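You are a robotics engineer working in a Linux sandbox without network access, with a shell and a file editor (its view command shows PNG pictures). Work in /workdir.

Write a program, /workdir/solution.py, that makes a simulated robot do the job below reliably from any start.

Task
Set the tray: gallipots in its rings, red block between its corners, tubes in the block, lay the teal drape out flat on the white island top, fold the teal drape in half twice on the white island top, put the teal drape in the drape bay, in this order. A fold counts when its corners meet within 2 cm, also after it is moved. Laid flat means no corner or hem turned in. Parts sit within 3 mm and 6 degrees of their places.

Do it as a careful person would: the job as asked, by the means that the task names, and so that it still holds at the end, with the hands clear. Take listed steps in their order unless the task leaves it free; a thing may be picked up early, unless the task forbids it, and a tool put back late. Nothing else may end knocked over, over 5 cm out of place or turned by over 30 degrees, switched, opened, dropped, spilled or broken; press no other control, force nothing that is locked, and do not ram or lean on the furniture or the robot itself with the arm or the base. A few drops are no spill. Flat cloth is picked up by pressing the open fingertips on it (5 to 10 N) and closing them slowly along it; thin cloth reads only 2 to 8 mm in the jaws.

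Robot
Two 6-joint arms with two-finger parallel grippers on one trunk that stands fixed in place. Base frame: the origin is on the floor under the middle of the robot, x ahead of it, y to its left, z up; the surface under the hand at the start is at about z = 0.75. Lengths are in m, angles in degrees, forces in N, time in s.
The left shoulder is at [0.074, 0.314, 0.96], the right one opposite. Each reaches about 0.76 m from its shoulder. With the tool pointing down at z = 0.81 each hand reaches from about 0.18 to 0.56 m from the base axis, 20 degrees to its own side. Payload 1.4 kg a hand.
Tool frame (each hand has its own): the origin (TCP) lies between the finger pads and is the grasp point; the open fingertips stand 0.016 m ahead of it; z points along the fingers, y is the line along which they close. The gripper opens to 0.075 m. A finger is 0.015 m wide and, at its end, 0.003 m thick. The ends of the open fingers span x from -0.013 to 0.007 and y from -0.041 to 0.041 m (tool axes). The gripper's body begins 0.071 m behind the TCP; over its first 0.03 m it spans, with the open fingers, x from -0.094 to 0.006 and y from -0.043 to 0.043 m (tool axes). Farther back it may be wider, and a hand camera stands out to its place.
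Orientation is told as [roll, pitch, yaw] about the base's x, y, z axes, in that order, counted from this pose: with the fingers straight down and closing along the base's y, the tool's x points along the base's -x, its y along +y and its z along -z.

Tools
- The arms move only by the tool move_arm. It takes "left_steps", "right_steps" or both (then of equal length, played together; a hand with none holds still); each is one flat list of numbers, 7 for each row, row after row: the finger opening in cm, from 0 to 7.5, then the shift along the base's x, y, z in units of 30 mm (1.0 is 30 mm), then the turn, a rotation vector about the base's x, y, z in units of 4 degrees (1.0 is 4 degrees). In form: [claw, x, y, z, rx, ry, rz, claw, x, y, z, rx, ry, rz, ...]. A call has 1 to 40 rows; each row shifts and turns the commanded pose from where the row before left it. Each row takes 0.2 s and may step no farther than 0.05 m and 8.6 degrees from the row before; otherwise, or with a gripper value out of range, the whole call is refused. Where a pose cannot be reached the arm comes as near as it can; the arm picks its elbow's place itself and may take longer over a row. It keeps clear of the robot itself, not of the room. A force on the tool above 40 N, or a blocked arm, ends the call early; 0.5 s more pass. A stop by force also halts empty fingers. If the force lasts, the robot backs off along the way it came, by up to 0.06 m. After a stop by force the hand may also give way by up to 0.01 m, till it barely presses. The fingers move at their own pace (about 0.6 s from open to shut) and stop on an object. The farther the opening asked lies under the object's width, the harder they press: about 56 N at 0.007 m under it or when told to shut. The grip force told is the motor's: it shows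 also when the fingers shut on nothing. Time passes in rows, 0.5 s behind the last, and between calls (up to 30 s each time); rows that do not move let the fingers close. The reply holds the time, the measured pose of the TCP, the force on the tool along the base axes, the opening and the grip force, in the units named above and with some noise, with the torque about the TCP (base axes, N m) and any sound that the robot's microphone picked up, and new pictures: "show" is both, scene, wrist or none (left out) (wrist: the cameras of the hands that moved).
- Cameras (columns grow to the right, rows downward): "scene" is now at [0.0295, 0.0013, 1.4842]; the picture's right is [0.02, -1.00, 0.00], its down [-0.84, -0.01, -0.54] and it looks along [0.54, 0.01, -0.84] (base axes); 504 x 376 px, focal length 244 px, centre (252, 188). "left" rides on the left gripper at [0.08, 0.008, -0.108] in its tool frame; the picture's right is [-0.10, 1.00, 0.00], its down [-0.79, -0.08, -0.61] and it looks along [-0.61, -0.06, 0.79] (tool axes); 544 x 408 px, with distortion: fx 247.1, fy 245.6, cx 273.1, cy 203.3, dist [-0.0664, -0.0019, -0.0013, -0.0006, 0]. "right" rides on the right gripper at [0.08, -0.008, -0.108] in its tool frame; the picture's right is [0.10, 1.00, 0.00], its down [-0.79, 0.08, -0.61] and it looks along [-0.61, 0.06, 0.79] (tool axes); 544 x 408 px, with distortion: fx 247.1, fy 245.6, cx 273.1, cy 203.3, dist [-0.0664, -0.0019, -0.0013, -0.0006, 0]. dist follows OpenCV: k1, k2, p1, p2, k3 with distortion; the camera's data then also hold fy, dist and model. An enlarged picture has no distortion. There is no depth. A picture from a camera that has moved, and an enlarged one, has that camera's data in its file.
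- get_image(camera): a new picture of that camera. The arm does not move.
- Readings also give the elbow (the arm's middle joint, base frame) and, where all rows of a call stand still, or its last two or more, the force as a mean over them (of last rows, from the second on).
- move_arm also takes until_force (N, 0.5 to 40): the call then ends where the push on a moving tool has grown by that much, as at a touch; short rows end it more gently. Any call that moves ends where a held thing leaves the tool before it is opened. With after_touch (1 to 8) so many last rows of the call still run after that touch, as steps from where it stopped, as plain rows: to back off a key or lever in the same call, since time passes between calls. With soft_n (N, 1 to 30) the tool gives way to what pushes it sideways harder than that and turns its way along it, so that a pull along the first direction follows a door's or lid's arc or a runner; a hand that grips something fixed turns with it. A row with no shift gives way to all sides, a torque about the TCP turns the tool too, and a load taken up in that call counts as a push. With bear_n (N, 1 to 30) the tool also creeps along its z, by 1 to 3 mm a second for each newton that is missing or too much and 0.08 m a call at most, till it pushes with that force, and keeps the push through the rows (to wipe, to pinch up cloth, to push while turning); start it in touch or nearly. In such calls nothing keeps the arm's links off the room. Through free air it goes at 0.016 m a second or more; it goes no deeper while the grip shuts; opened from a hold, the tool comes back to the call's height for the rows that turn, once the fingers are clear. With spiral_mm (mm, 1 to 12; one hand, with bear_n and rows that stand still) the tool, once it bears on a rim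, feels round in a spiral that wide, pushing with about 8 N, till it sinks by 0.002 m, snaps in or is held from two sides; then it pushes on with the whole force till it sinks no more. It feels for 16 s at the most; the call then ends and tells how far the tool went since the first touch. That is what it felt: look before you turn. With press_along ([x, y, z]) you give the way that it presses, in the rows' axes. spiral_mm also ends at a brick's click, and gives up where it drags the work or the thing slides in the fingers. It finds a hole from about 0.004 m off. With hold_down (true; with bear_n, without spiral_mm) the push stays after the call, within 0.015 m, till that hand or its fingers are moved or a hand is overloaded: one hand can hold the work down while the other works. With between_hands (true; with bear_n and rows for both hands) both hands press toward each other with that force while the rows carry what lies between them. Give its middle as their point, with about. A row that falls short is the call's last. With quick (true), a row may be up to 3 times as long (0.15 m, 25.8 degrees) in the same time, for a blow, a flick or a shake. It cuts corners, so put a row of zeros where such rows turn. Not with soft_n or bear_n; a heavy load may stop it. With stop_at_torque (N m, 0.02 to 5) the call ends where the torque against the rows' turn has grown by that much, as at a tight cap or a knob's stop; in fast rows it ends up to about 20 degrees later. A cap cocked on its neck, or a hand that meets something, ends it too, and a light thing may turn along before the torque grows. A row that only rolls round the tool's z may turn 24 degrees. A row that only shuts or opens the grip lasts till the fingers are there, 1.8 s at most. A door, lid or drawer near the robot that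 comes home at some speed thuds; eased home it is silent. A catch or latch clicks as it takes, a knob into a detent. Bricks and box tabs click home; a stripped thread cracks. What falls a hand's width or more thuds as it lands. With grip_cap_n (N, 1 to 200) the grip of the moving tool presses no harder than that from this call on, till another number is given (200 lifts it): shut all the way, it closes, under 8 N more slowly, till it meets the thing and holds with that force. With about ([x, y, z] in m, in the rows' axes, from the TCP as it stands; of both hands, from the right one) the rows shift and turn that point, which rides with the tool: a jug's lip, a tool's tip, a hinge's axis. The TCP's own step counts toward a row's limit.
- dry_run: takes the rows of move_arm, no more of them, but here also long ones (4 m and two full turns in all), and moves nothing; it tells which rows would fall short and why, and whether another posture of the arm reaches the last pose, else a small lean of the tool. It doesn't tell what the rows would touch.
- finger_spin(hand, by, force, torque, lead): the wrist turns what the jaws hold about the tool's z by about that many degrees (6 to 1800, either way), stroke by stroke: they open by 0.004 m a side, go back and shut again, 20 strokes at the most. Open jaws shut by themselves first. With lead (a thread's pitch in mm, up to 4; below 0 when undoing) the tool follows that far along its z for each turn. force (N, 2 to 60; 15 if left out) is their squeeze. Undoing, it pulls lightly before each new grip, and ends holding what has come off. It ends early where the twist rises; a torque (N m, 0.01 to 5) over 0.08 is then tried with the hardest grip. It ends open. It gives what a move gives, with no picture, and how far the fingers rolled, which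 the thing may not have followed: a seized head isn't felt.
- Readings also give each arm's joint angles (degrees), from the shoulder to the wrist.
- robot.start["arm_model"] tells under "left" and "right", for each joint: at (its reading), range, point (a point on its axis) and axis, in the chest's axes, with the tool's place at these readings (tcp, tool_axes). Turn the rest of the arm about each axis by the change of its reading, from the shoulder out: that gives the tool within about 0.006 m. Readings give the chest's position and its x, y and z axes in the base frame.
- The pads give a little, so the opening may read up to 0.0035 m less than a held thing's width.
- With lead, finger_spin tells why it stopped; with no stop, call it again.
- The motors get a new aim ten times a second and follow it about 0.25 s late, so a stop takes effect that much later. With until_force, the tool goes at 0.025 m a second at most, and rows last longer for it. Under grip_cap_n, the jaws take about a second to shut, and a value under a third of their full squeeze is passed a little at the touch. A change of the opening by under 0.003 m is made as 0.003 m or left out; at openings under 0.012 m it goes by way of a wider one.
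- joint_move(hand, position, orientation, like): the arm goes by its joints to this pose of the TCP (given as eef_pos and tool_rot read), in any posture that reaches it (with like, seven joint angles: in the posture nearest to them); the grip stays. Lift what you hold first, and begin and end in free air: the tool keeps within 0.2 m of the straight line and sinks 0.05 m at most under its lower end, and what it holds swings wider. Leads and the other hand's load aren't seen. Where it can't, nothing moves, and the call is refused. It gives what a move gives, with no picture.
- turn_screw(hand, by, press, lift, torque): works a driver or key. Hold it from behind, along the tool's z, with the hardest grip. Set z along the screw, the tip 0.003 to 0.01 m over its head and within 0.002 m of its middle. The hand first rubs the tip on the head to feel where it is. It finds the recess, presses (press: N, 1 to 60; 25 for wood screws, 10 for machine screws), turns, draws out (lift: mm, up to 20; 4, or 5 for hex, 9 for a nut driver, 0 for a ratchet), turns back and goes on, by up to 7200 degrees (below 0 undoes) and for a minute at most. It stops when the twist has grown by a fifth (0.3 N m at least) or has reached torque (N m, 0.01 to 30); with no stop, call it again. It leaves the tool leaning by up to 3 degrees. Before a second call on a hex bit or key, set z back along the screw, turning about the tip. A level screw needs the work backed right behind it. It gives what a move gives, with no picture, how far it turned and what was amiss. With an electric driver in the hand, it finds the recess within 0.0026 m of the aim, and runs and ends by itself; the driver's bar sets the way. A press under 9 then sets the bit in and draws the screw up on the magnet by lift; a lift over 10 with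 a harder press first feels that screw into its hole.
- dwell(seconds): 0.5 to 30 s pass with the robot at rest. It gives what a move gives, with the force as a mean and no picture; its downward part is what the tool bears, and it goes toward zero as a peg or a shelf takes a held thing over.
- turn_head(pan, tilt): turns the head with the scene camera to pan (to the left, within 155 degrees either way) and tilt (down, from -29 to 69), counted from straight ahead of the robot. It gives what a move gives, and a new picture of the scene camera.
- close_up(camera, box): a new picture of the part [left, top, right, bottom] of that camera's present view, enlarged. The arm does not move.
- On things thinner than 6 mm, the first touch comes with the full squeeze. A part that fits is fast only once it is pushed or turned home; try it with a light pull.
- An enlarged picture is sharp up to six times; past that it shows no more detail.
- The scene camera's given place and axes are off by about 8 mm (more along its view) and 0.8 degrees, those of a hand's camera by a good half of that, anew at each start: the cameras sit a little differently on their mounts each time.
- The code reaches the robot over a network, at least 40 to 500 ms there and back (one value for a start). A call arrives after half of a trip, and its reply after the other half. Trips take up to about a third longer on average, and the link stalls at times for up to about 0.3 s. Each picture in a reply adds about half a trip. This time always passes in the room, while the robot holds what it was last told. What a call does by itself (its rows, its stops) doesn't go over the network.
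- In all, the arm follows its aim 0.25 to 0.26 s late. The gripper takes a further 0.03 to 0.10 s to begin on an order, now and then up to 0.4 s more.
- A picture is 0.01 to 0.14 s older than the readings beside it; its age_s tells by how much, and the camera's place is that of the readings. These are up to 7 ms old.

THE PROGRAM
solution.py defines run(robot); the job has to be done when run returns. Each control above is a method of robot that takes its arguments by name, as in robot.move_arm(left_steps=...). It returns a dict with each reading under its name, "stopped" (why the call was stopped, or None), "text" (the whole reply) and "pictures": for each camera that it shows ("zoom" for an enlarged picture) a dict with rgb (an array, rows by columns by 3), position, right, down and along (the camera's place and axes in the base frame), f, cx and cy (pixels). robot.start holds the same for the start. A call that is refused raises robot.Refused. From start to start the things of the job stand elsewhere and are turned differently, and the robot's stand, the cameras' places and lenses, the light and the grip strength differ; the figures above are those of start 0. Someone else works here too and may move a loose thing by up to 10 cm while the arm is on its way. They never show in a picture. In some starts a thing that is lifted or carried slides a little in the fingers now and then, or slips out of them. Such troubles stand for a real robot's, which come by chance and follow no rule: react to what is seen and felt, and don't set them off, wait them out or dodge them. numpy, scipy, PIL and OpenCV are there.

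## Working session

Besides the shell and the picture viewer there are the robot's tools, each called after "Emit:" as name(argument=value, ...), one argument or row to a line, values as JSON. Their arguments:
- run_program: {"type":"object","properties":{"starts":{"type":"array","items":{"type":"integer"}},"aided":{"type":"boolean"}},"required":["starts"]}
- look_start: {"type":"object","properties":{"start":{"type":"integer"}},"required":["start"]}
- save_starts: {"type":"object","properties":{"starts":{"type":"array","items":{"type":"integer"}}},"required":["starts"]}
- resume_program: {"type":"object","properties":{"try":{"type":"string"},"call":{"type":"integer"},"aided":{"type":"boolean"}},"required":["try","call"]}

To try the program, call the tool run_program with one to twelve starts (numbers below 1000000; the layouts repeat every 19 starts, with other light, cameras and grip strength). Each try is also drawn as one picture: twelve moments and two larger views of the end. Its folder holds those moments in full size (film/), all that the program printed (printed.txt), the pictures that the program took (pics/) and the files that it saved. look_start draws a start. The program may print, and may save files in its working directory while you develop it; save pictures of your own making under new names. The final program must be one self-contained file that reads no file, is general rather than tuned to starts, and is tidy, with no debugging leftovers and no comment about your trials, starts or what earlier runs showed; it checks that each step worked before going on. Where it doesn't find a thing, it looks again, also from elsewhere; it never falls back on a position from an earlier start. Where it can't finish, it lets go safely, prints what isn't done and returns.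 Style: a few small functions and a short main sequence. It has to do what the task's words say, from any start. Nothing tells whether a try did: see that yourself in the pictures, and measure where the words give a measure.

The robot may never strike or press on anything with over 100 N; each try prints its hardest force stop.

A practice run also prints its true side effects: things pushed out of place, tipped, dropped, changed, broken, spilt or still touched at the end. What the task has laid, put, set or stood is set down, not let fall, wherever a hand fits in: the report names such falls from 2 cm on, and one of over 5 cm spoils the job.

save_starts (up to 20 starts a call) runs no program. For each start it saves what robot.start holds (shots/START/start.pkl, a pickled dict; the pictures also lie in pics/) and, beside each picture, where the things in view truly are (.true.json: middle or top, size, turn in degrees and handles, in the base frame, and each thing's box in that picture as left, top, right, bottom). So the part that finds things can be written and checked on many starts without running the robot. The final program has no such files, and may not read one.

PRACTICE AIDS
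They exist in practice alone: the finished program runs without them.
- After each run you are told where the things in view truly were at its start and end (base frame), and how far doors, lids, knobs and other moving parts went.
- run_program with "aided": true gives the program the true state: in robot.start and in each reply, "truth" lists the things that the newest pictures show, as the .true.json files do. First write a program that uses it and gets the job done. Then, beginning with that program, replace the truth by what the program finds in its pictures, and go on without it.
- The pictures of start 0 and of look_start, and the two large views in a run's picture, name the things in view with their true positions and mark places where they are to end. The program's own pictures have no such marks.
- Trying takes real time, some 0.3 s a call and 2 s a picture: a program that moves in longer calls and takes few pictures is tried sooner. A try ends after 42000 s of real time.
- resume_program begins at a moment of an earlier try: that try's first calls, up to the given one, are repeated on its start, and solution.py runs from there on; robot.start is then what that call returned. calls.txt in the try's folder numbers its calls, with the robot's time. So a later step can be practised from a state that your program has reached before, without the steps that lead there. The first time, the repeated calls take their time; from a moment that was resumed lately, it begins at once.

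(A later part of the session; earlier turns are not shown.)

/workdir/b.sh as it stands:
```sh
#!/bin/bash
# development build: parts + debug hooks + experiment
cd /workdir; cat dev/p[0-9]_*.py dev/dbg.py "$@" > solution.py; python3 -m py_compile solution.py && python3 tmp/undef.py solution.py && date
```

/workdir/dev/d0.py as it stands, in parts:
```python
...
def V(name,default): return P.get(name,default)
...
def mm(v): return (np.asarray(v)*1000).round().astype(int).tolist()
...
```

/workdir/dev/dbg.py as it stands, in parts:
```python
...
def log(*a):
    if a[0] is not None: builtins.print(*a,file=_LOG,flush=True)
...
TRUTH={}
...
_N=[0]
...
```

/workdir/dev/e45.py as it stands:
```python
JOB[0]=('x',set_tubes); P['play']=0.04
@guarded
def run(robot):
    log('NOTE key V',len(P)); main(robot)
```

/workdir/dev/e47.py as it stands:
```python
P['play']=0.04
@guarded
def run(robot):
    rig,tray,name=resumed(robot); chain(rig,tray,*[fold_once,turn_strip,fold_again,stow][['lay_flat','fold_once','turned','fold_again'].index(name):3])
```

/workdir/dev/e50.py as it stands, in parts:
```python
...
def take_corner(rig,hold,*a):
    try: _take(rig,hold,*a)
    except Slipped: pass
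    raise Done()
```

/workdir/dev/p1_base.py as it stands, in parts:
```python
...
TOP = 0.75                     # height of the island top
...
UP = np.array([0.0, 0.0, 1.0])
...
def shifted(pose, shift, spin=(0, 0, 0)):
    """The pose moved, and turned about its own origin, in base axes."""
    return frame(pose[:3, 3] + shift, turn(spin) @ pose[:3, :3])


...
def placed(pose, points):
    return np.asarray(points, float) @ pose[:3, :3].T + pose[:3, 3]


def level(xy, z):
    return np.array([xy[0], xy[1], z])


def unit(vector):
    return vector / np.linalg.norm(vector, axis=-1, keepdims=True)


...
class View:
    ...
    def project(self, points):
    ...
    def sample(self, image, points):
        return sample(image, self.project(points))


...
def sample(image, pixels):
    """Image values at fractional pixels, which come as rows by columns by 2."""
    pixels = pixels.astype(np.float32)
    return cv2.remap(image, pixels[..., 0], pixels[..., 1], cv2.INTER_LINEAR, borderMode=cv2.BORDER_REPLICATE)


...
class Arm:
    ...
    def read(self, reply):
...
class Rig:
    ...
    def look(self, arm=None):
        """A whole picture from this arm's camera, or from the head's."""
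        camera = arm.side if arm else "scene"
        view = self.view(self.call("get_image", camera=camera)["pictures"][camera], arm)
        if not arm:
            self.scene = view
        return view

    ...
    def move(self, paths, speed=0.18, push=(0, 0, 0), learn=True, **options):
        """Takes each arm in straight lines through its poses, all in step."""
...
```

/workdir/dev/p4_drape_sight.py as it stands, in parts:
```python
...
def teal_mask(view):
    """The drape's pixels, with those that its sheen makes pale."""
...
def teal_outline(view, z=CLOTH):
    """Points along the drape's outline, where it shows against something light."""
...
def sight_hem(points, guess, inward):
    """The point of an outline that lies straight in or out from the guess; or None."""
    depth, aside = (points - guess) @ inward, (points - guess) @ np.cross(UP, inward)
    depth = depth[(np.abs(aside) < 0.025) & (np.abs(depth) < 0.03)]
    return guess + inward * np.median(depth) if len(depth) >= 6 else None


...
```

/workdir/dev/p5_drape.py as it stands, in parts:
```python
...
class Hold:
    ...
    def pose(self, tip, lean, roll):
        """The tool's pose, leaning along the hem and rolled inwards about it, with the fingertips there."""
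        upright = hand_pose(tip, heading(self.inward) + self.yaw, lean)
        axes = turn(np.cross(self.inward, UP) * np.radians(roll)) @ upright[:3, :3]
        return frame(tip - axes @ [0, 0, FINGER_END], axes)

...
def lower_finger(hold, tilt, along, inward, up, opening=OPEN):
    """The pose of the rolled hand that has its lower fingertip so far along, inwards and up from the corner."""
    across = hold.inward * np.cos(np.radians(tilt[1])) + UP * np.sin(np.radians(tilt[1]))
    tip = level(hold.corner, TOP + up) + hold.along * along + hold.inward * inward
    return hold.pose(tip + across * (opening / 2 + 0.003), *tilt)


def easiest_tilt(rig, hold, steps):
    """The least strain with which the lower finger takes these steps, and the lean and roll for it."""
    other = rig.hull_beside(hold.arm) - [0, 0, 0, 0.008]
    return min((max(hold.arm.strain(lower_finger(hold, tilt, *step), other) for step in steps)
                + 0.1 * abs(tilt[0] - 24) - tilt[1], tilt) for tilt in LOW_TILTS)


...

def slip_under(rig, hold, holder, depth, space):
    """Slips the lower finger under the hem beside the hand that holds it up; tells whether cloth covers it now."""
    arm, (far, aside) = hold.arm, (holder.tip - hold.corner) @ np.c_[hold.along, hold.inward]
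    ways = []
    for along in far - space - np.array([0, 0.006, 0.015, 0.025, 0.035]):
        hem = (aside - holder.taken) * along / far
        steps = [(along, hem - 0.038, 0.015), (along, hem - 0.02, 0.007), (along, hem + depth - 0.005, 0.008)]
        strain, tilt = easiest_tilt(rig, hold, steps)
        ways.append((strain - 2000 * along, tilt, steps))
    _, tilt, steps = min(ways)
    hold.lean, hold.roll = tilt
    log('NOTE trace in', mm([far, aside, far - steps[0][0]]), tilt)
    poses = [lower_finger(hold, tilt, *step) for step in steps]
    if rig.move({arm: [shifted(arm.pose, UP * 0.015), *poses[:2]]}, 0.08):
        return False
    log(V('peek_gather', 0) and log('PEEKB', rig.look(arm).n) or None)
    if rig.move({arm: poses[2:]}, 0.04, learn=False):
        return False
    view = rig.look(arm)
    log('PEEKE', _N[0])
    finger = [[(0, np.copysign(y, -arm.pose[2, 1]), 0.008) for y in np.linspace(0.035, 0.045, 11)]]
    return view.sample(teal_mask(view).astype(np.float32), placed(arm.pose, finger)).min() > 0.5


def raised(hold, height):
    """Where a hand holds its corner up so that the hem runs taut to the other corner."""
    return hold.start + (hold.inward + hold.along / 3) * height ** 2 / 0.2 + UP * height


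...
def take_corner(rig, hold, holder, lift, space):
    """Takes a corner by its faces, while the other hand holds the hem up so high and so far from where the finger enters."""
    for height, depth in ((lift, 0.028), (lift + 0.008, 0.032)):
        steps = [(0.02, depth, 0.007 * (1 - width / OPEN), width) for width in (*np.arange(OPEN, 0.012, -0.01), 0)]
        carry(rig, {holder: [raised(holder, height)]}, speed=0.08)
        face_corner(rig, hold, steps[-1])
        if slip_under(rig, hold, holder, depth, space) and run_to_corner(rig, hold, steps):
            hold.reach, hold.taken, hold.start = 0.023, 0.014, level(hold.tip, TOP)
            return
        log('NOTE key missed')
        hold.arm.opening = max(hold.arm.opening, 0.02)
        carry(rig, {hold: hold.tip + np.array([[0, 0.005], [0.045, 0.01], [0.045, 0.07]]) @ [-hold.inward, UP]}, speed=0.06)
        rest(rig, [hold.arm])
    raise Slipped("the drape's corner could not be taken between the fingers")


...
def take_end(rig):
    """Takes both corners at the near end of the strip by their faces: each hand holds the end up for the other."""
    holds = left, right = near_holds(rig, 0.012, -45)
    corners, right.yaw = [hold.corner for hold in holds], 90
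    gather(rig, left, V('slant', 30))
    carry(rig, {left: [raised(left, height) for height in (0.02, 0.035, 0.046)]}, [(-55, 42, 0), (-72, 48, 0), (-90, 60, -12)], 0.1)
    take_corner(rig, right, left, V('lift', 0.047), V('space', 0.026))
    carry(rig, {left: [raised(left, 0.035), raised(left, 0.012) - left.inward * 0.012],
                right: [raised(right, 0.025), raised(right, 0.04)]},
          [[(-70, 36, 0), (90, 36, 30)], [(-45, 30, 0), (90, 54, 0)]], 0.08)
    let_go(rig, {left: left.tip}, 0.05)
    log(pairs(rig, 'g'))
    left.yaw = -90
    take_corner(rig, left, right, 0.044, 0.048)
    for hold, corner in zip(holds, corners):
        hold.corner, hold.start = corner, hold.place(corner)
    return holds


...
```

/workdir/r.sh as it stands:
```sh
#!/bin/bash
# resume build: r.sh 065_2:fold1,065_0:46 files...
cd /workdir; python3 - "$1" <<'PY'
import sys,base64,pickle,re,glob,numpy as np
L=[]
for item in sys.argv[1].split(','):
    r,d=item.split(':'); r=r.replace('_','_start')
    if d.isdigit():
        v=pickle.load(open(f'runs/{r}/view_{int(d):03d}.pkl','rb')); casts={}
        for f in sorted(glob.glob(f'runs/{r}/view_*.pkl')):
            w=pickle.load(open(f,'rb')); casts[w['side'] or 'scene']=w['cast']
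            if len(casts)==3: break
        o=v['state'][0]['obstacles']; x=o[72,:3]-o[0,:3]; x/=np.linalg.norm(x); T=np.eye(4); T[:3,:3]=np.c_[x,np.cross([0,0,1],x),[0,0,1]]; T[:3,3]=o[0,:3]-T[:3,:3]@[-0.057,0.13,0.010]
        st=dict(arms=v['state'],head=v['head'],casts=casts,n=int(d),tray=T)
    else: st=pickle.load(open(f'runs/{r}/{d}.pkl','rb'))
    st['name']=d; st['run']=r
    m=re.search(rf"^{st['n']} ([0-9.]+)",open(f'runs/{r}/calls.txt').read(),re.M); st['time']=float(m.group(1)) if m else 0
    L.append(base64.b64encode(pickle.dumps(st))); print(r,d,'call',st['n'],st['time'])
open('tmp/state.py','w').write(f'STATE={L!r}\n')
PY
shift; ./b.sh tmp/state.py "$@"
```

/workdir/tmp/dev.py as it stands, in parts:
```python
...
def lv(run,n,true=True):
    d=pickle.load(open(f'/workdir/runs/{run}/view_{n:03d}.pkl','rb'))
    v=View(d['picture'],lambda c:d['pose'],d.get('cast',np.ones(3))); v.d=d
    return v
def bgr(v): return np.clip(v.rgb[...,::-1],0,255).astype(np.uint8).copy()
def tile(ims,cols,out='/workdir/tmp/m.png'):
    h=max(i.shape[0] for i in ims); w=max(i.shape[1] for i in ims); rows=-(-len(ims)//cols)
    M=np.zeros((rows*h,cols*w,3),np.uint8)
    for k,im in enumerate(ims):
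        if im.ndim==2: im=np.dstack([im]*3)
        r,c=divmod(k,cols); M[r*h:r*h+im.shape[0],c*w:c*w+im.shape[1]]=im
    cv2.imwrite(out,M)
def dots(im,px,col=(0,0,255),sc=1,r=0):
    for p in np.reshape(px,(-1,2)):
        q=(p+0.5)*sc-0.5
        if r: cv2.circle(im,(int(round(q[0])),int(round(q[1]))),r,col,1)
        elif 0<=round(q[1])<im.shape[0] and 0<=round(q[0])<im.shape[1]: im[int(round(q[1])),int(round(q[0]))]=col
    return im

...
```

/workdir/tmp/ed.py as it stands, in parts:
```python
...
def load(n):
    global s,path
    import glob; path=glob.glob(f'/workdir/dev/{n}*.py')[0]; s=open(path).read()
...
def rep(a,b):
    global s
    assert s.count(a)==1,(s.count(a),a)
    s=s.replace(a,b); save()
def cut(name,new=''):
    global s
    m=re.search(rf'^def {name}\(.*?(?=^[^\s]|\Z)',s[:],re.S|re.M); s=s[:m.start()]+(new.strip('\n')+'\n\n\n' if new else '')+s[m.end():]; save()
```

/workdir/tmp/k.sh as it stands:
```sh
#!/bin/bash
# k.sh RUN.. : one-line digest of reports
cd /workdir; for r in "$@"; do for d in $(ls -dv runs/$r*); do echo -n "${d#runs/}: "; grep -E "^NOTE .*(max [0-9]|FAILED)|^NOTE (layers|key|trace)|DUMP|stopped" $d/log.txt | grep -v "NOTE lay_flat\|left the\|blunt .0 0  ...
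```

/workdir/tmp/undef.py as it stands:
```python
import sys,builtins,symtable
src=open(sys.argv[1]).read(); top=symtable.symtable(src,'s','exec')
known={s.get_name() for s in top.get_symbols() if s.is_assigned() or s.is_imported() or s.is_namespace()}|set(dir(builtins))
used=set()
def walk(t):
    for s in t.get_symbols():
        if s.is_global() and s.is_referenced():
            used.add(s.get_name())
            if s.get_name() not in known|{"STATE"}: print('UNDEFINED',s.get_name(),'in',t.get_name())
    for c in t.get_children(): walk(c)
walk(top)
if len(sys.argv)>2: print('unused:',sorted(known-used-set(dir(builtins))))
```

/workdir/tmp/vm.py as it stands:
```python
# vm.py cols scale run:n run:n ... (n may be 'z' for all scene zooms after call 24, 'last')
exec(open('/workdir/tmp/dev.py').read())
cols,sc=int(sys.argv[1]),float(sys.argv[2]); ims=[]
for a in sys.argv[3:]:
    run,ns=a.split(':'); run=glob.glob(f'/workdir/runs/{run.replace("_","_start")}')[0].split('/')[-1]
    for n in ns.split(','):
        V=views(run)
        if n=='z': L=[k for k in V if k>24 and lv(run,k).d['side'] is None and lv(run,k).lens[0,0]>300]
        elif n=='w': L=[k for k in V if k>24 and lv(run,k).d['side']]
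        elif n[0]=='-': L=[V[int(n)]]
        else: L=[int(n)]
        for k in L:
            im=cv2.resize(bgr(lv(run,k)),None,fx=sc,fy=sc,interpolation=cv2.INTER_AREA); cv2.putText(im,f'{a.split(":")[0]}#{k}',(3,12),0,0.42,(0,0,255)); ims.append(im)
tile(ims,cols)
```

```bash
cd /workdir && cat dev/p4_drape_sight.py; cat tmp/ed.py; cat tmp/kk.sh; cat tmp/t25.py
```

```text
# ---------------------------------------------------------------- seeing the drape

CLOTH = TOP + 0.002                # height of the drape's hems
DRAPE = np.array([0.412, 0.353])    # its length and width
STRIP = np.array([0.362, 0.199])    # the same once it is folded and turned


def teal_mask(view):
    """The drape's pixels, with those that its sheen makes pale."""
    red, green, blue = colours(view)
    hue, strength = (blue < 1.12 * green) & (blue > red), (green - red - 4) / (green + red + 1)
    _, labels = cv2.connectedComponents((hue & (strength > 0.075)).astype(np.uint8))
    sure = np.bincount(labels[hue & (strength > 0.22)], minlength=labels.max() + 1)
    return (sure > np.maximum(20, 0.02 * np.bincount(labels.ravel())))[labels] & (labels > 0)


def teal_outline(view, z=CLOTH):
    """Points along the drape's outline, where it shows against something light."""
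    mask = teal_mask(view)
    if mask.sum() < 100:
        return np.zeros((0, 3))
    pixels = outline(view, mask, view.rgb[..., 0])
    lightest = cv2.dilate(colours(view)[0], np.ones((17, 17)))[tuple(np.round(pixels).astype(int).T[::-1])]
    return view.on_level(pixels[lightest > 1.3 * np.median(view.rgb[..., 0][mask]) + 15], z)


def flat_points(points):
    return np.asarray(points, np.float32)[:, :2].copy()


def picture_drape(rig):
    """An enlarged picture of the drape from the head, and the drape's outline in it."""
    for view in head_views(rig):
        patches = [view.on_level(pixels_of(blob), CLOTH) for blob in blobs(teal_mask(view), 300)]
        patch = next((patch for patch in patches if np.linalg.norm(patch.mean(0)[:2]) < 0.85), None)
        if patch is not None and view.shows(view.project(patch)).all():
            hull = cv2.convexHull(flat_points(patch))
            close = rig.zoom(np.vstack([patch + [0.03, 0.03, 0], patch - [0.03, 0.03, 0]]))
            points = teal_outline(close)
            points = points[[cv2.pointPolygonTest(hull, point, True) > -0.015 for point in flat_points(points)]]
            if len(points) > 100:
                return close, points
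    raise Failed("the drape was not found")


def survey_drape(rig):
    return picture_drape(rig)[1]


def near_hem(points):
    """The left and right ends of the widest side that faces the robot and is about straight."""
    hull = cv2.approxPolyDP(cv2.convexHull(flat_points(points)), 0.005, True)[:, 0]
    hull = np.c_[hull, np.full(len(hull), CLOTH)]
    sides = [(a, b) for a in hull for b in hull
             if a[1] > b[1] and ((a - hull) @ np.cross(unit(a - b), UP)).max() < 0.022]
    return max(sides, key=lambda side: side[0][1] - side[1][1])


def four_corners(points):
    """The corners of an outline: near left, near right, far right and far left."""
    yaw = wrapped(cv2.minAreaRect(flat_points(points))[2], 90)
    return np.array([points[(points @ toward(yaw + angle)).argmax()] for angle in (135, 225, 315, 45)])


def side_lengths(corners):
    return np.linalg.norm(corners - np.roll(corners, -1, axis=0), axis=1)


def sight_corner(points, guess, along, inward, doubt):
    """The corner of an outline, near the guess, from which its sides run these two ways; or None."""
    near = points[np.linalg.norm((points - guess)[:, :2], axis=1) < doubt + 0.015]
    if not len(near):
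        return None
    tip = corner = near[(near @ (along + inward)).argmin()]
    for way, across in ((along, inward), (inward, along)):
        run, aside = (points - tip) @ way, (points - tip) @ across
        aside = aside[(np.abs(run - 0.02) < 0.011) & (np.abs(aside + 0.4 * run) < run)]
        if len(aside) < 3:
            return None
        corner = corner + across * np.median(aside)
    return corner if apart(corner, guess) < doubt else None


def sight_hem(points, guess, inward):
    """The point of an outline that lies straight in or out from the guess; or None."""
    depth, aside = (points - guess) @ inward, (points - guess) @ np.cross(UP, inward)
    depth = depth[(np.abs(aside) < 0.025) & (np.abs(depth) < 0.03)]
    return guess + inward * np.median(depth) if len(depth) >= 6 else None


def has_size(points, sides, play):
    """Whether an outline is a rectangle with these sides, ahead and across, so that nothing is turned in or out."""
    corners = four_corners(points)
    polygon = flat_points(corners)
    astray = np.percentile([abs(cv2.pointPolygonTest(polygon, point, True)) for point in flat_points(points)], 99)
    log('NOTE size', ((side_lengths(corners) - np.tile(sides[::-1], 2)) * 1000).round(), round(astray * 1000))
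    return max(*np.abs(side_lengths(corners) - np.tile(sides[::-1], 2)), astray) < play


def blunt_corners(points):
    """Tells for each corner whether its tip is turned in."""
    corners = four_corners(points)
    return [np.ptp(points[(points - corner) @ way < 0.006] @ np.cross(UP, way)) > 0.0185
            for corner, way in zip(corners, unit(corners.mean(0) - corners))]


def turned_hem(view, corners):
    """Points where the upper half of the folded drape has an edge well short of the far side."""
    back = unit([1, 1, -1, -1] @ corners)
    grid = np.linspace(corners[3], corners[2], 300)[12:-12] + np.arange(0.025, 0.095, 0.001)[:, None, None] * back
    shade = cv2.blur(np.log(view.sample(colours(view)[1], grid) + 10), (7, 1))
    edges = np.abs(shade[3:] - shade[:-3]) > 0.1
    return grid[3:][edges & (edges.any(0).sum() > 20)]
import re
def load(n):
    global s,path
    import glob; path=glob.glob(f'/workdir/dev/{n}*.py')[0]; s=open(path).read()
def save(): open(path,'w').write(s)
def rep(a,b):
    global s
    assert s.count(a)==1,(s.count(a),a)
    s=s.replace(a,b); save()
def cut(name,new=''):
    global s
    m=re.search(rf'^def {name}\(.*?(?=^[^\s]|\Z)',s[:],re.S|re.M); s=s[:m.start()]+(new.strip('\n')+'\n\n\n' if new else '')+s[m.end():]; save()
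#!/bin/bash
/workdir/tmp/k.sh "$@" | sed -E 's/trace [rl] \([0-9 ]*\) \[[-0-9 ]*\];//g; s/obstacle [lr] [-0-9. ]*;//g; s/hang [^;]*;//g; s/;[tg] \[[^;]*//g; s/trace in ([^;]*) \([0-9 ]*\)/\1/g; s/traced //g; s/ lean [0-9]*//g; s/gather l/G/g; s/0\.00//g; s/_start/_/'
# heights at the entry
exec(open('/workdir/tmp/dev.py').read())
import re
f=lambda v:','.join(str(int(round(x*1000))) for x in v)
side=sys.argv[1]; rows=[]
for r in sys.argv[2:]:
  for d in sorted(glob.glob(f'/workdir/runs/{r}*')):
    L=open(d+'/log.txt').read().split('\n'); run=d.split('/')[-1]
    nxt=lambda i,s:min([k for k in range(i,len(L)) if s in L[k]] or [len(L)-1])
    g=nxt(0,'key gather'); t=nxt(0,'NOTE trace '+side)
    try: ns=[int(L[t-1].split()[1]),int(L[nxt(t,'PEEKE')].split()[1])]
    except Exception: continue
    V_=[lv(run,n) for n in ns]; cs=[np.array(v.d['truth']['teal drape'][0]['own_corners']) for v in V_]
    k=nxt(t,'trace in'); ms=[l for l in L[k:nxt(t,'PEEKE')] if 'move_arm' in l]
    errs=[np.array(re.search(r'err \[(.*?)\]',l)[1].split(),float).round().astype(int) for l in ms]
    A=V_[1].d['arms']; me,ho=(A[1],A[0]) if side=='r' else A
    tip=placed(me,[0,np.copysign(0.0405,-me[2,1]),0.016]); ht=placed(ho,[0,0,0.016])
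    dB,dC=(np.linalg.norm((cs[1][j]-cs[0][j])[:2]) for j in(1,2))
    rows.append((max(dB,dC),' '.join(map(str,[run.replace('start',''),'G',L[g].split()[4][4:],L[k][14:].replace(' ',''),'errz',errs[0][2],errs[-1][2],'tip z',f([tip[2]-TOP]),'holder-tip',f(ht-level(tip,TOP)),'Lz',ho[:3,2].round(2),'dB,dC',f([dB,dC])]))))
for r in sorted(rows): print(r[1])
```

```bash
cd /workdir && cp dev/p5_drape.py tmp/p5_127.py; grep -l PEEKB runs/12*/log.txt runs/11*/log.txt | tr '\n' ' '; cat > tmp/t29.py <<'EOF'
exec(open('/workdir/tmp/dev.py').read())
import re
ims=[]
for r in sys.argv[2:]:
  for d in sorted(glob.glob(f'/workdir/runs/{r}*')):
    run=d.split('/')[-1]
    for n in re.findall(r'PEEKB (\d+)',open(d+'/log.txt').read()):
        v=lv(run,int(n))
        if v.d['side'][0]!=sys.argv[1]: continue
        me=v.d['tool']; ho=v.d['arms'][sys.argv[1]=='l']
        tip=placed(me,[0,np.copysign(0.0405,-me[2,1]),0.016]); ht=placed(ho,[0,0,0.016])
        inw=unit(level(me[:3,1]*np.sign(me[2,1]),0)); al=np.cross(UP,inw)
        pts=teal_outline(v,TOP+0.008); spot=level(tip,TOP+0.008)+inw*0.025
        s=sight_hem(pts,spot,inw)
        im=bgr(v); near=pts[(np.abs((pts-spot)@al)<0.025)&(np.abs((pts-spot)@inw)<0.03)]
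        dots(im,v.project(near))
        if s is not None: dots(im,v.project(s),(255,0,0),r=3)
        dots(im,v.project(tip),(0,255,255),r=2); dots(im,v.project(ht),(255,0,255),r=3)
        im=cv2.resize(im[60:300,130:450],None,fx=1.3,fy=1.3)
        cv2.putText(im,f"{run} {None if s is None else round((s-tip)@inw*1000)} z{round((tip[2]-TOP)*1000)} h{round((ht-tip)@inw*1000)}",(3,12),0,0.45,(0,0,255)); ims.append(im); break
tile(ims,4)
EOF
python3 tmp/t29.py r 117 118 119 12
```

```text
runs/123_start104/log.txt runs/124_start110/log.txt 
```

View /workdir/tmp/m.png

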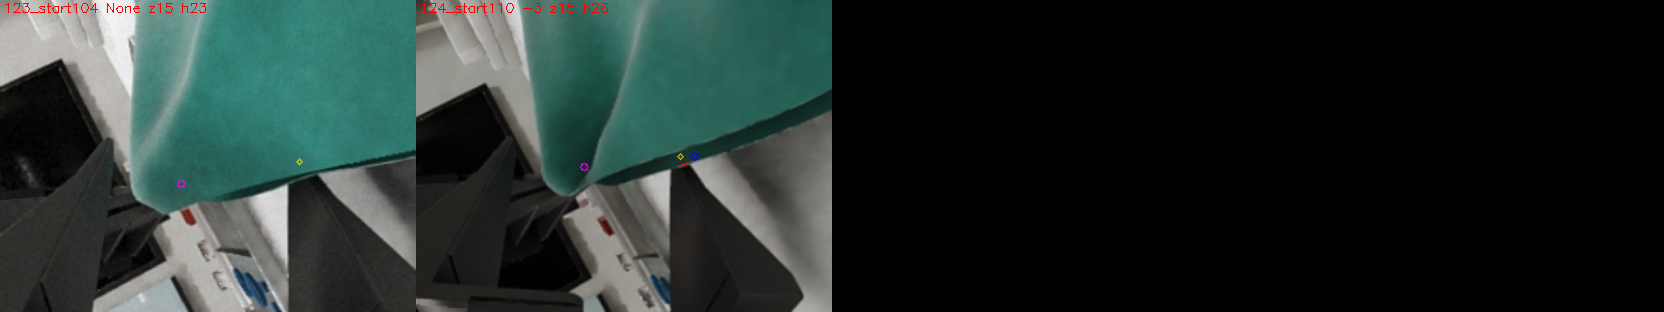

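```bash
cd /workdir && python3 - <<'EOF'
exec(open('tmp/ed.py').read())
load('p5')
cut('slip_under','''
def slip_under(rig, hold, holder, depth, space):
    """Slides the lower finger aslant under the hem beside the hand that holds it up; tells whether cloth covers it now."""
    arm, (far, aside) = hold.arm, (holder.tip - hold.corner) @ np.c_[hold.along, hold.inward]
    ways = []
    for along in far - space - np.array([0, 0.006, 0.015, 0.025, 0.035]):
        hem = (aside - holder.taken) * along / far - 0.01
        steps = np.array([(0, -0.036, 0.022), (0, -0.009, 0.022), (0, -0.009, 0.002), (-V('aslant', 0.035), depth - 0.01, 0)]) + (along, hem, 0)
        strain, tilt = easiest_tilt(rig, hold, steps)
        ways.append((strain - 2000 * along, tilt, steps, level(hold.corner + hold.along * along + hold.inward * hem, TOP + 0.008)))
    _, tilt, steps, guess = min(ways)
    hold.lean, hold.roll = tilt
    log('NOTE trace in', mm([far, aside, far - steps[0][0]]), tilt)
    if rig.move({arm: [shifted(arm.pose, UP * 0.015), lower_finger(hold, tilt, *steps[0])]}, 0.08):
        return False
    hem = sight_hem(teal_outline(rig.look(arm), guess[2]), guess, hold.inward)
    log('PEEKB', _N[0]); log('NOTE key hem', None if hem is None else mm((hem - guess) @ hold.inward))
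    poses = [shifted(lower_finger(hold, tilt, *step), 0 if hem is None else hem - guess) for step in steps]
    if rig.move({arm: poses[1:3]}, 0.06):
        return False
    log(TRUTH and log('PEEKS', rig.look(holder.arm).n) or None); log(TRUTH and log('PEEKD', rig.look(arm).n) or None)
    if rig.move({arm: poses[2:]}, 0.05, -UP):
        return False
    view = rig.look(arm)
    log('PEEKE', _N[0])
    finger = [[(0, np.copysign(y, -arm.pose[2, 1]), 0.008) for y in np.linspace(0.035, 0.045, 11)]]
    return view.sample(teal_mask(view).astype(np.float32), placed(arm.pose, finger)).min() > 0.5
''')
rep("V('lift', 0.047), V('space', 0.026)","V('lift', 0.045), V('space', 0.026)")
rep("take_corner(rig, left, right, 0.044, 0.048)","take_corner(rig, left, right, 0.044, 0.042)")
rep("((lift, 0.028), (lift + 0.008, 0.032))","((lift, 0.028), (lift + 0.004, 0.032))")
EOF
./r.sh 127_115:turned,127_82:turned dev/d0.py dev/e47.py dev/e50.py; cat dev/e50.py
```

```text
127_start115 turned call 99 224.6
127_start82 turned call 101 204.2
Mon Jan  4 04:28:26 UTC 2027
P.update(play=0.04,peek_gather=1)
class Done(Exception): pass
_take=take_corner
def take_corner(rig,hold,*a):
    try: _take(rig,hold,*a)
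    except Slipped: pass
    raise Done()
```

```bash
cd /workdir && python3 - <<'EOF'
exec(open('tmp/ed.py').read())
load('p5')
rep("_, tilt, steps, guess = min(ways)","_, tilt, steps, guess = min(ways, key=lambda way: way[0])")
EOF
./r.sh 127_115:turned,127_82:turned dev/d0.py dev/e47.py
```

```text
127_start115 turned call 99 224.6
127_start82 turned call 101 204.2
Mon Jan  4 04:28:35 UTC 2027
```

Emit:
resume_program(
  try="127_start115",
  call=99,
  aided=true,
)

```text
start 115: the program ran to its end; ended at 409 s after 106 calls; force stops 0; side effects: none; picture: runs/130_start115/film.png
truly, at the start (base frame, m): steel gallipot middle [0.282, 0.377, 0.765], turned 84.0 degrees; steel gallipot middle [0.344, 0.351, 0.765], turned -84.0 degrees; red tube block middle [0.429, 0.376, 0.764], turned -93.0 degrees; flushing tube middle [0.496, 0.386, 0.794], turned -88.0 degrees; flushing tube middle [0.54, 0.387, 0.794], turned -88.0 degrees; teal drape middle [0.413, -0.225, 0.756], its own corners [[0.325, -0.072, 0.751], [0.269, -0.42, 0.751], [0.482, -0.356, 0.751], [0.538, -0.023, 0.752]], 47% lying open; white island top top [0.475, -0.165, 0.75], turned -90.0 degrees; drape bay top [0.486, 0.18, 0.754], turned -90.0 degrees; transfer tray middle [0.428, 0.18, 0.76], turned -90.0 degrees; island labels drawer middle [0.36, 0.115, 0.617], slid to 0.0 (shut 0.0, open 0.361); white tube stand middle [0.518, 0.387, 0.763], turned -88.0 degrees
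truly, at the end (base frame, m): steel gallipot middle [0.282, 0.377, 0.765], turned 84.0 degrees; steel gallipot middle [0.344, 0.351, 0.765], turned -84.0 degrees; red tube block middle [0.429, 0.376, 0.764], turned -93.0 degrees; flushing tube middle [0.496, 0.386, 0.794], turned -88.0 degrees; flushing tube middle [0.54, 0.387, 0.794], turned -88.0 degrees; teal drape middle [0.389, -0.193, 0.755], its own corners [[0.485, -0.282, 0.753], [0.484, -0.291, 0.752], [0.48, -0.281, 0.757], [0.484, -0.274, 0.751]], 27% lying open; white island top top [0.475, -0.165, 0.75], turned -90.0 degrees; drape bay top [0.486, 0.18, 0.754], turned -90.0 degrees; island denuding drawer middle [0.36, -0.495, 0.617], slid to 0.0 (shut 0.0, open 0.361); yellow carry incubator lid middle [0.329, -0.905, 0.913], turned to -0.0 degrees (shut 0.0, open 95.0); white tube stand middle [0.518, 0.387, 0.763], turned -88.0 degrees; yellow carry incubator middle [0.34, -0.905, 0.838], turned 90.0 degrees
truly, parts that move: island labels drawer slides from 0 (shut) to 361 (open) mm: 0 at the start, 0 to 0 on the way, 0 at the end; island denuding drawer slides from 0 (shut) to 361 (open) mm: 0 at the start, 0 to 0 on the way, 0 at the end; island tissue drawer slides from 0 (shut) to 361 (open) mm: 0 at the start, 0 to 0 on the way, 0 at the end; island blocks drawer slides from 0 (shut) to 361 (open) mm: 0 at the start, 0 to 0 on the way, 0 at the end; island fourth cable flap turns from 0 (shut) to 95 (open) degrees: -0 at the start, -0 to -0 on the way, -0 at the end; island third cable flap turns from 0 (shut) to 95 (open) degrees: -0 at the start, -0 to -0 on the way, -0 at the end; yellow carry incubator lid turns from 0 (shut) to 95 (open) degrees: -0 at the start, -0 to -0 on the way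, -0 at the end
```

```bash
cd /workdir && tmp/kk.sh 130; grep -A16 "trace in" runs/130_start115/log.txt | grep -v get_image| cut -c1-200 | head -50; python3 tmp/vm.py 4 0.8 130_115:$(grep -E "^PEEK[BSDE] " runs/130_start115/log.txt | cut -d' ' -f2 | head -12 | paste -sd,)
```

```text
130_115: G 28 [13. 13.];[170 41 26];hem 14;r 24;[153 43 42];hem 25;clearance 0.02;clearance 0.026;l 24;home [5 -1 0];home [4 0 0];home [3 1 0];fold_again [1 -8 2,0 -17 1,-4 -7 6] max 17;@205;
NOTE trace in [170, 41, 26] (24, 54)
#130 move_arm t=292.5 cpu=1.2 | r n=9 at [ 0.3767 -0.1649  0.8203] err [ 6.4 -3.4  7.2][-1.6 -1.2 -0.1  0.3 -1.4 -2. ] F[-0.8 -1.4 -6.4] w=0.0752 g=0.1 
PEEKB 131
NOTE key hem 14
#132 move_arm t=294.9 | r n=5 at [ 0.4151 -0.1686  0.794 ] err [ 3.8 -5.8  0.7][-1.4  0.3 -0.  -0.7 -0.9 -1. ] F[-2.9 -1.   4.2] w=0.0752 g=0.1 
PEEKS 133
PEEKD 134
#135 move_arm t=297.9 | r n=6 at [ 0.4261 -0.1851  0.7904] err [-11.7  13.6  -0.7][ 0.4 -0.5  1.6 -0.8 -4.7  0.8] F[-10.1   1.1   5.7] w=0.0748 g=0.0 
PEEKE 136
#137 move_arm t=301.8 | r n=12 at [ 0.4186 -0.2901  0.7909] err [ 1.  -1.1 -0. ][-0.1 -0.1 -0.3  0.4  0.   0.7] F[-0.6  0.2  2.2] w=0.0752 g=0.1 
PEEKC 138
#139 move_arm t=304.7 | r n=8 at [ 0.3958 -0.2893  0.77  ] err [ 0.2 -1.   2.5][-0.3 -1.2  0.1  1.1 -0.2  0.3] F[1.3 0.3 2. ] w=0.0024 g=53.5 
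--
NOTE trace in [153, 43, 42] (30, 54)
#155 move_arm t=337.4 cpu=1.1 | l n=9 at [ 0.3701 -0.2303  0.8152] err [ 2.1 -0.3  2.3][-0.1 -0.  -0.3 -0.1  0.2  0.6] F[-1.5  6.6  1.8] w=0.0748 g=0.1 
PEEKB 156
NOTE key hem 25
NOTE key clearance 0.02
#157 move_arm t=340.1 | l n=7 at [ 0.4199 -0.2317  0.7936] err [-0.1 -0.1  0.7][ 0.  -0.  -0.2  0.4  0.1 -0.1] F[-3.   8.1  3. ] w=0.0748 g=0.0 
PEEKS 158
PEEKD 159
NOTE key clearance 0.026
#160 move_arm t=343.1 | l n=6 at [ 0.4403 -0.2089  0.7933] err [ -7.8 -11.4   2.4][ 0.8  0.1 -0.5 -0.5 -1.3  0.3] F[ 1.3 -6.7  0. ] w=0.0748 g=0.1 
PEEKE 161
#162 move_arm t=346.0 | l n=7 at [ 0.4213 -0.1498  0.7927] err [-1.5 -7.4  1.3][ 0.3  0.3 -0.3 -1.3 -0.9  0.4] F[ 1.1 -5.  -1.5] w=0.0748 g=0.0 
```

View /workdir/tmp/m.png

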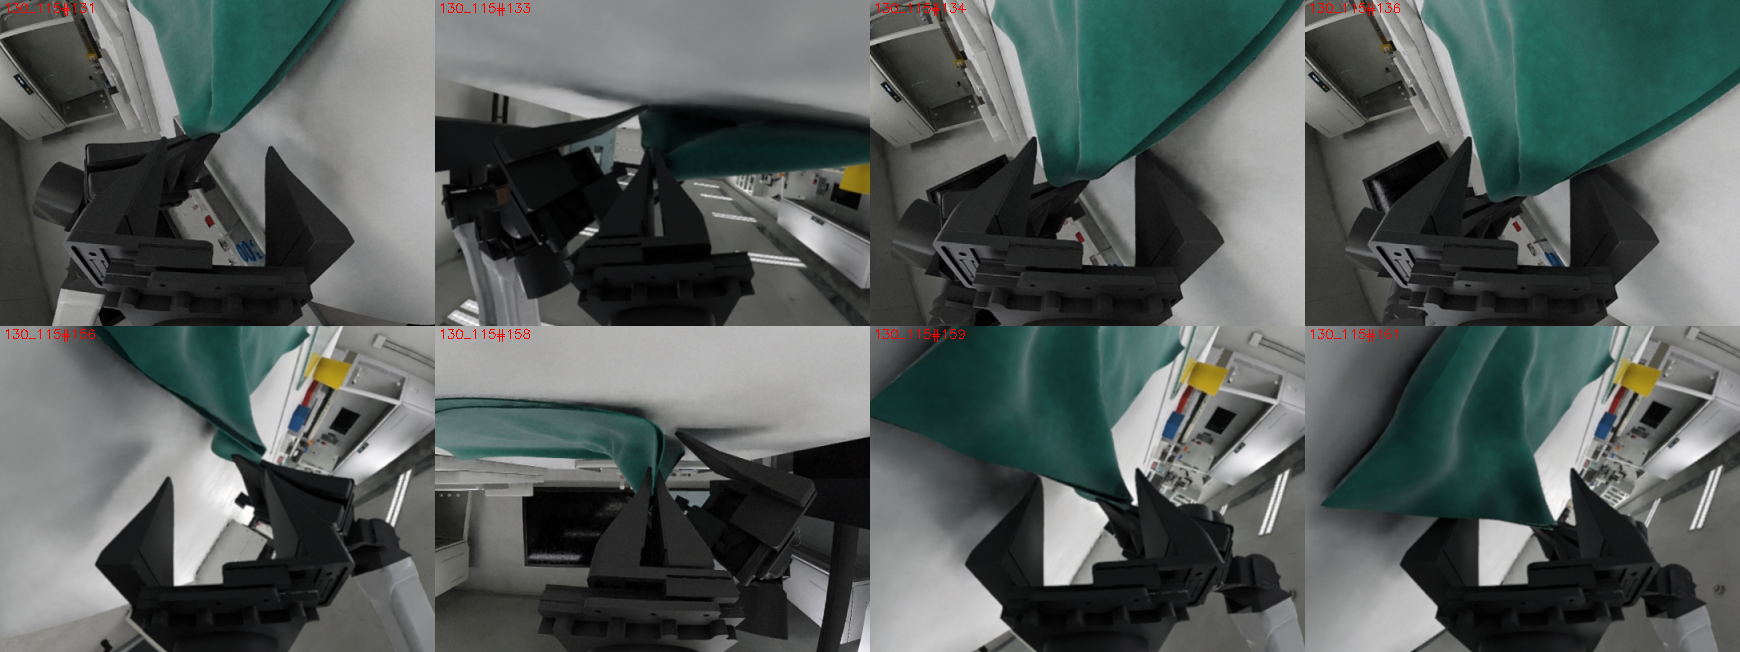

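```bash
cd /workdir && python3 - <<'EOF'
exec(open('tmp/ed.py').read())
load('p5')
rep("""        hem = (aside - holder.taken) * along / far - 0.01
        steps = np.array([(0, -0.036, 0.022), (0, -0.009, 0.022), (0, -0.009, 0.002), (-V('aslant', 0.035), depth - 0.01, 0)]) + (along, hem, 0)
""","""        hem = (aside - holder.taken) * along / far
        steps = np.array([(0, -0.042, 0.022), (0, -0.016, 0.018), (0, -0.011, 0.002), (-0.055, depth - 0.012, 0)]) + (along, hem, 0)
""")
rep("guess[2]), guess, hold.inward)","guess[2]), guess, hold.inward, 0.04)")
rep("poses[2:]}, 0.05, -UP)","poses[2:]}, 0.05, -0.6 * UP)")
rep("((lift, 0.028), (lift + 0.004, 0.032))","((lift, 0.028), (lift + 0.004, 0.032))")
load('p4')
rep("def sight_hem(points, guess, inward):","def sight_hem(points, guess, inward, doubt=0.03):")
rep("(np.abs(depth) < 0.03)]","(np.abs(depth) < doubt)]")
EOF
./b.sh dev/d0.py dev/e45.py
```

```text
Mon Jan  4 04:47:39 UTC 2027
```

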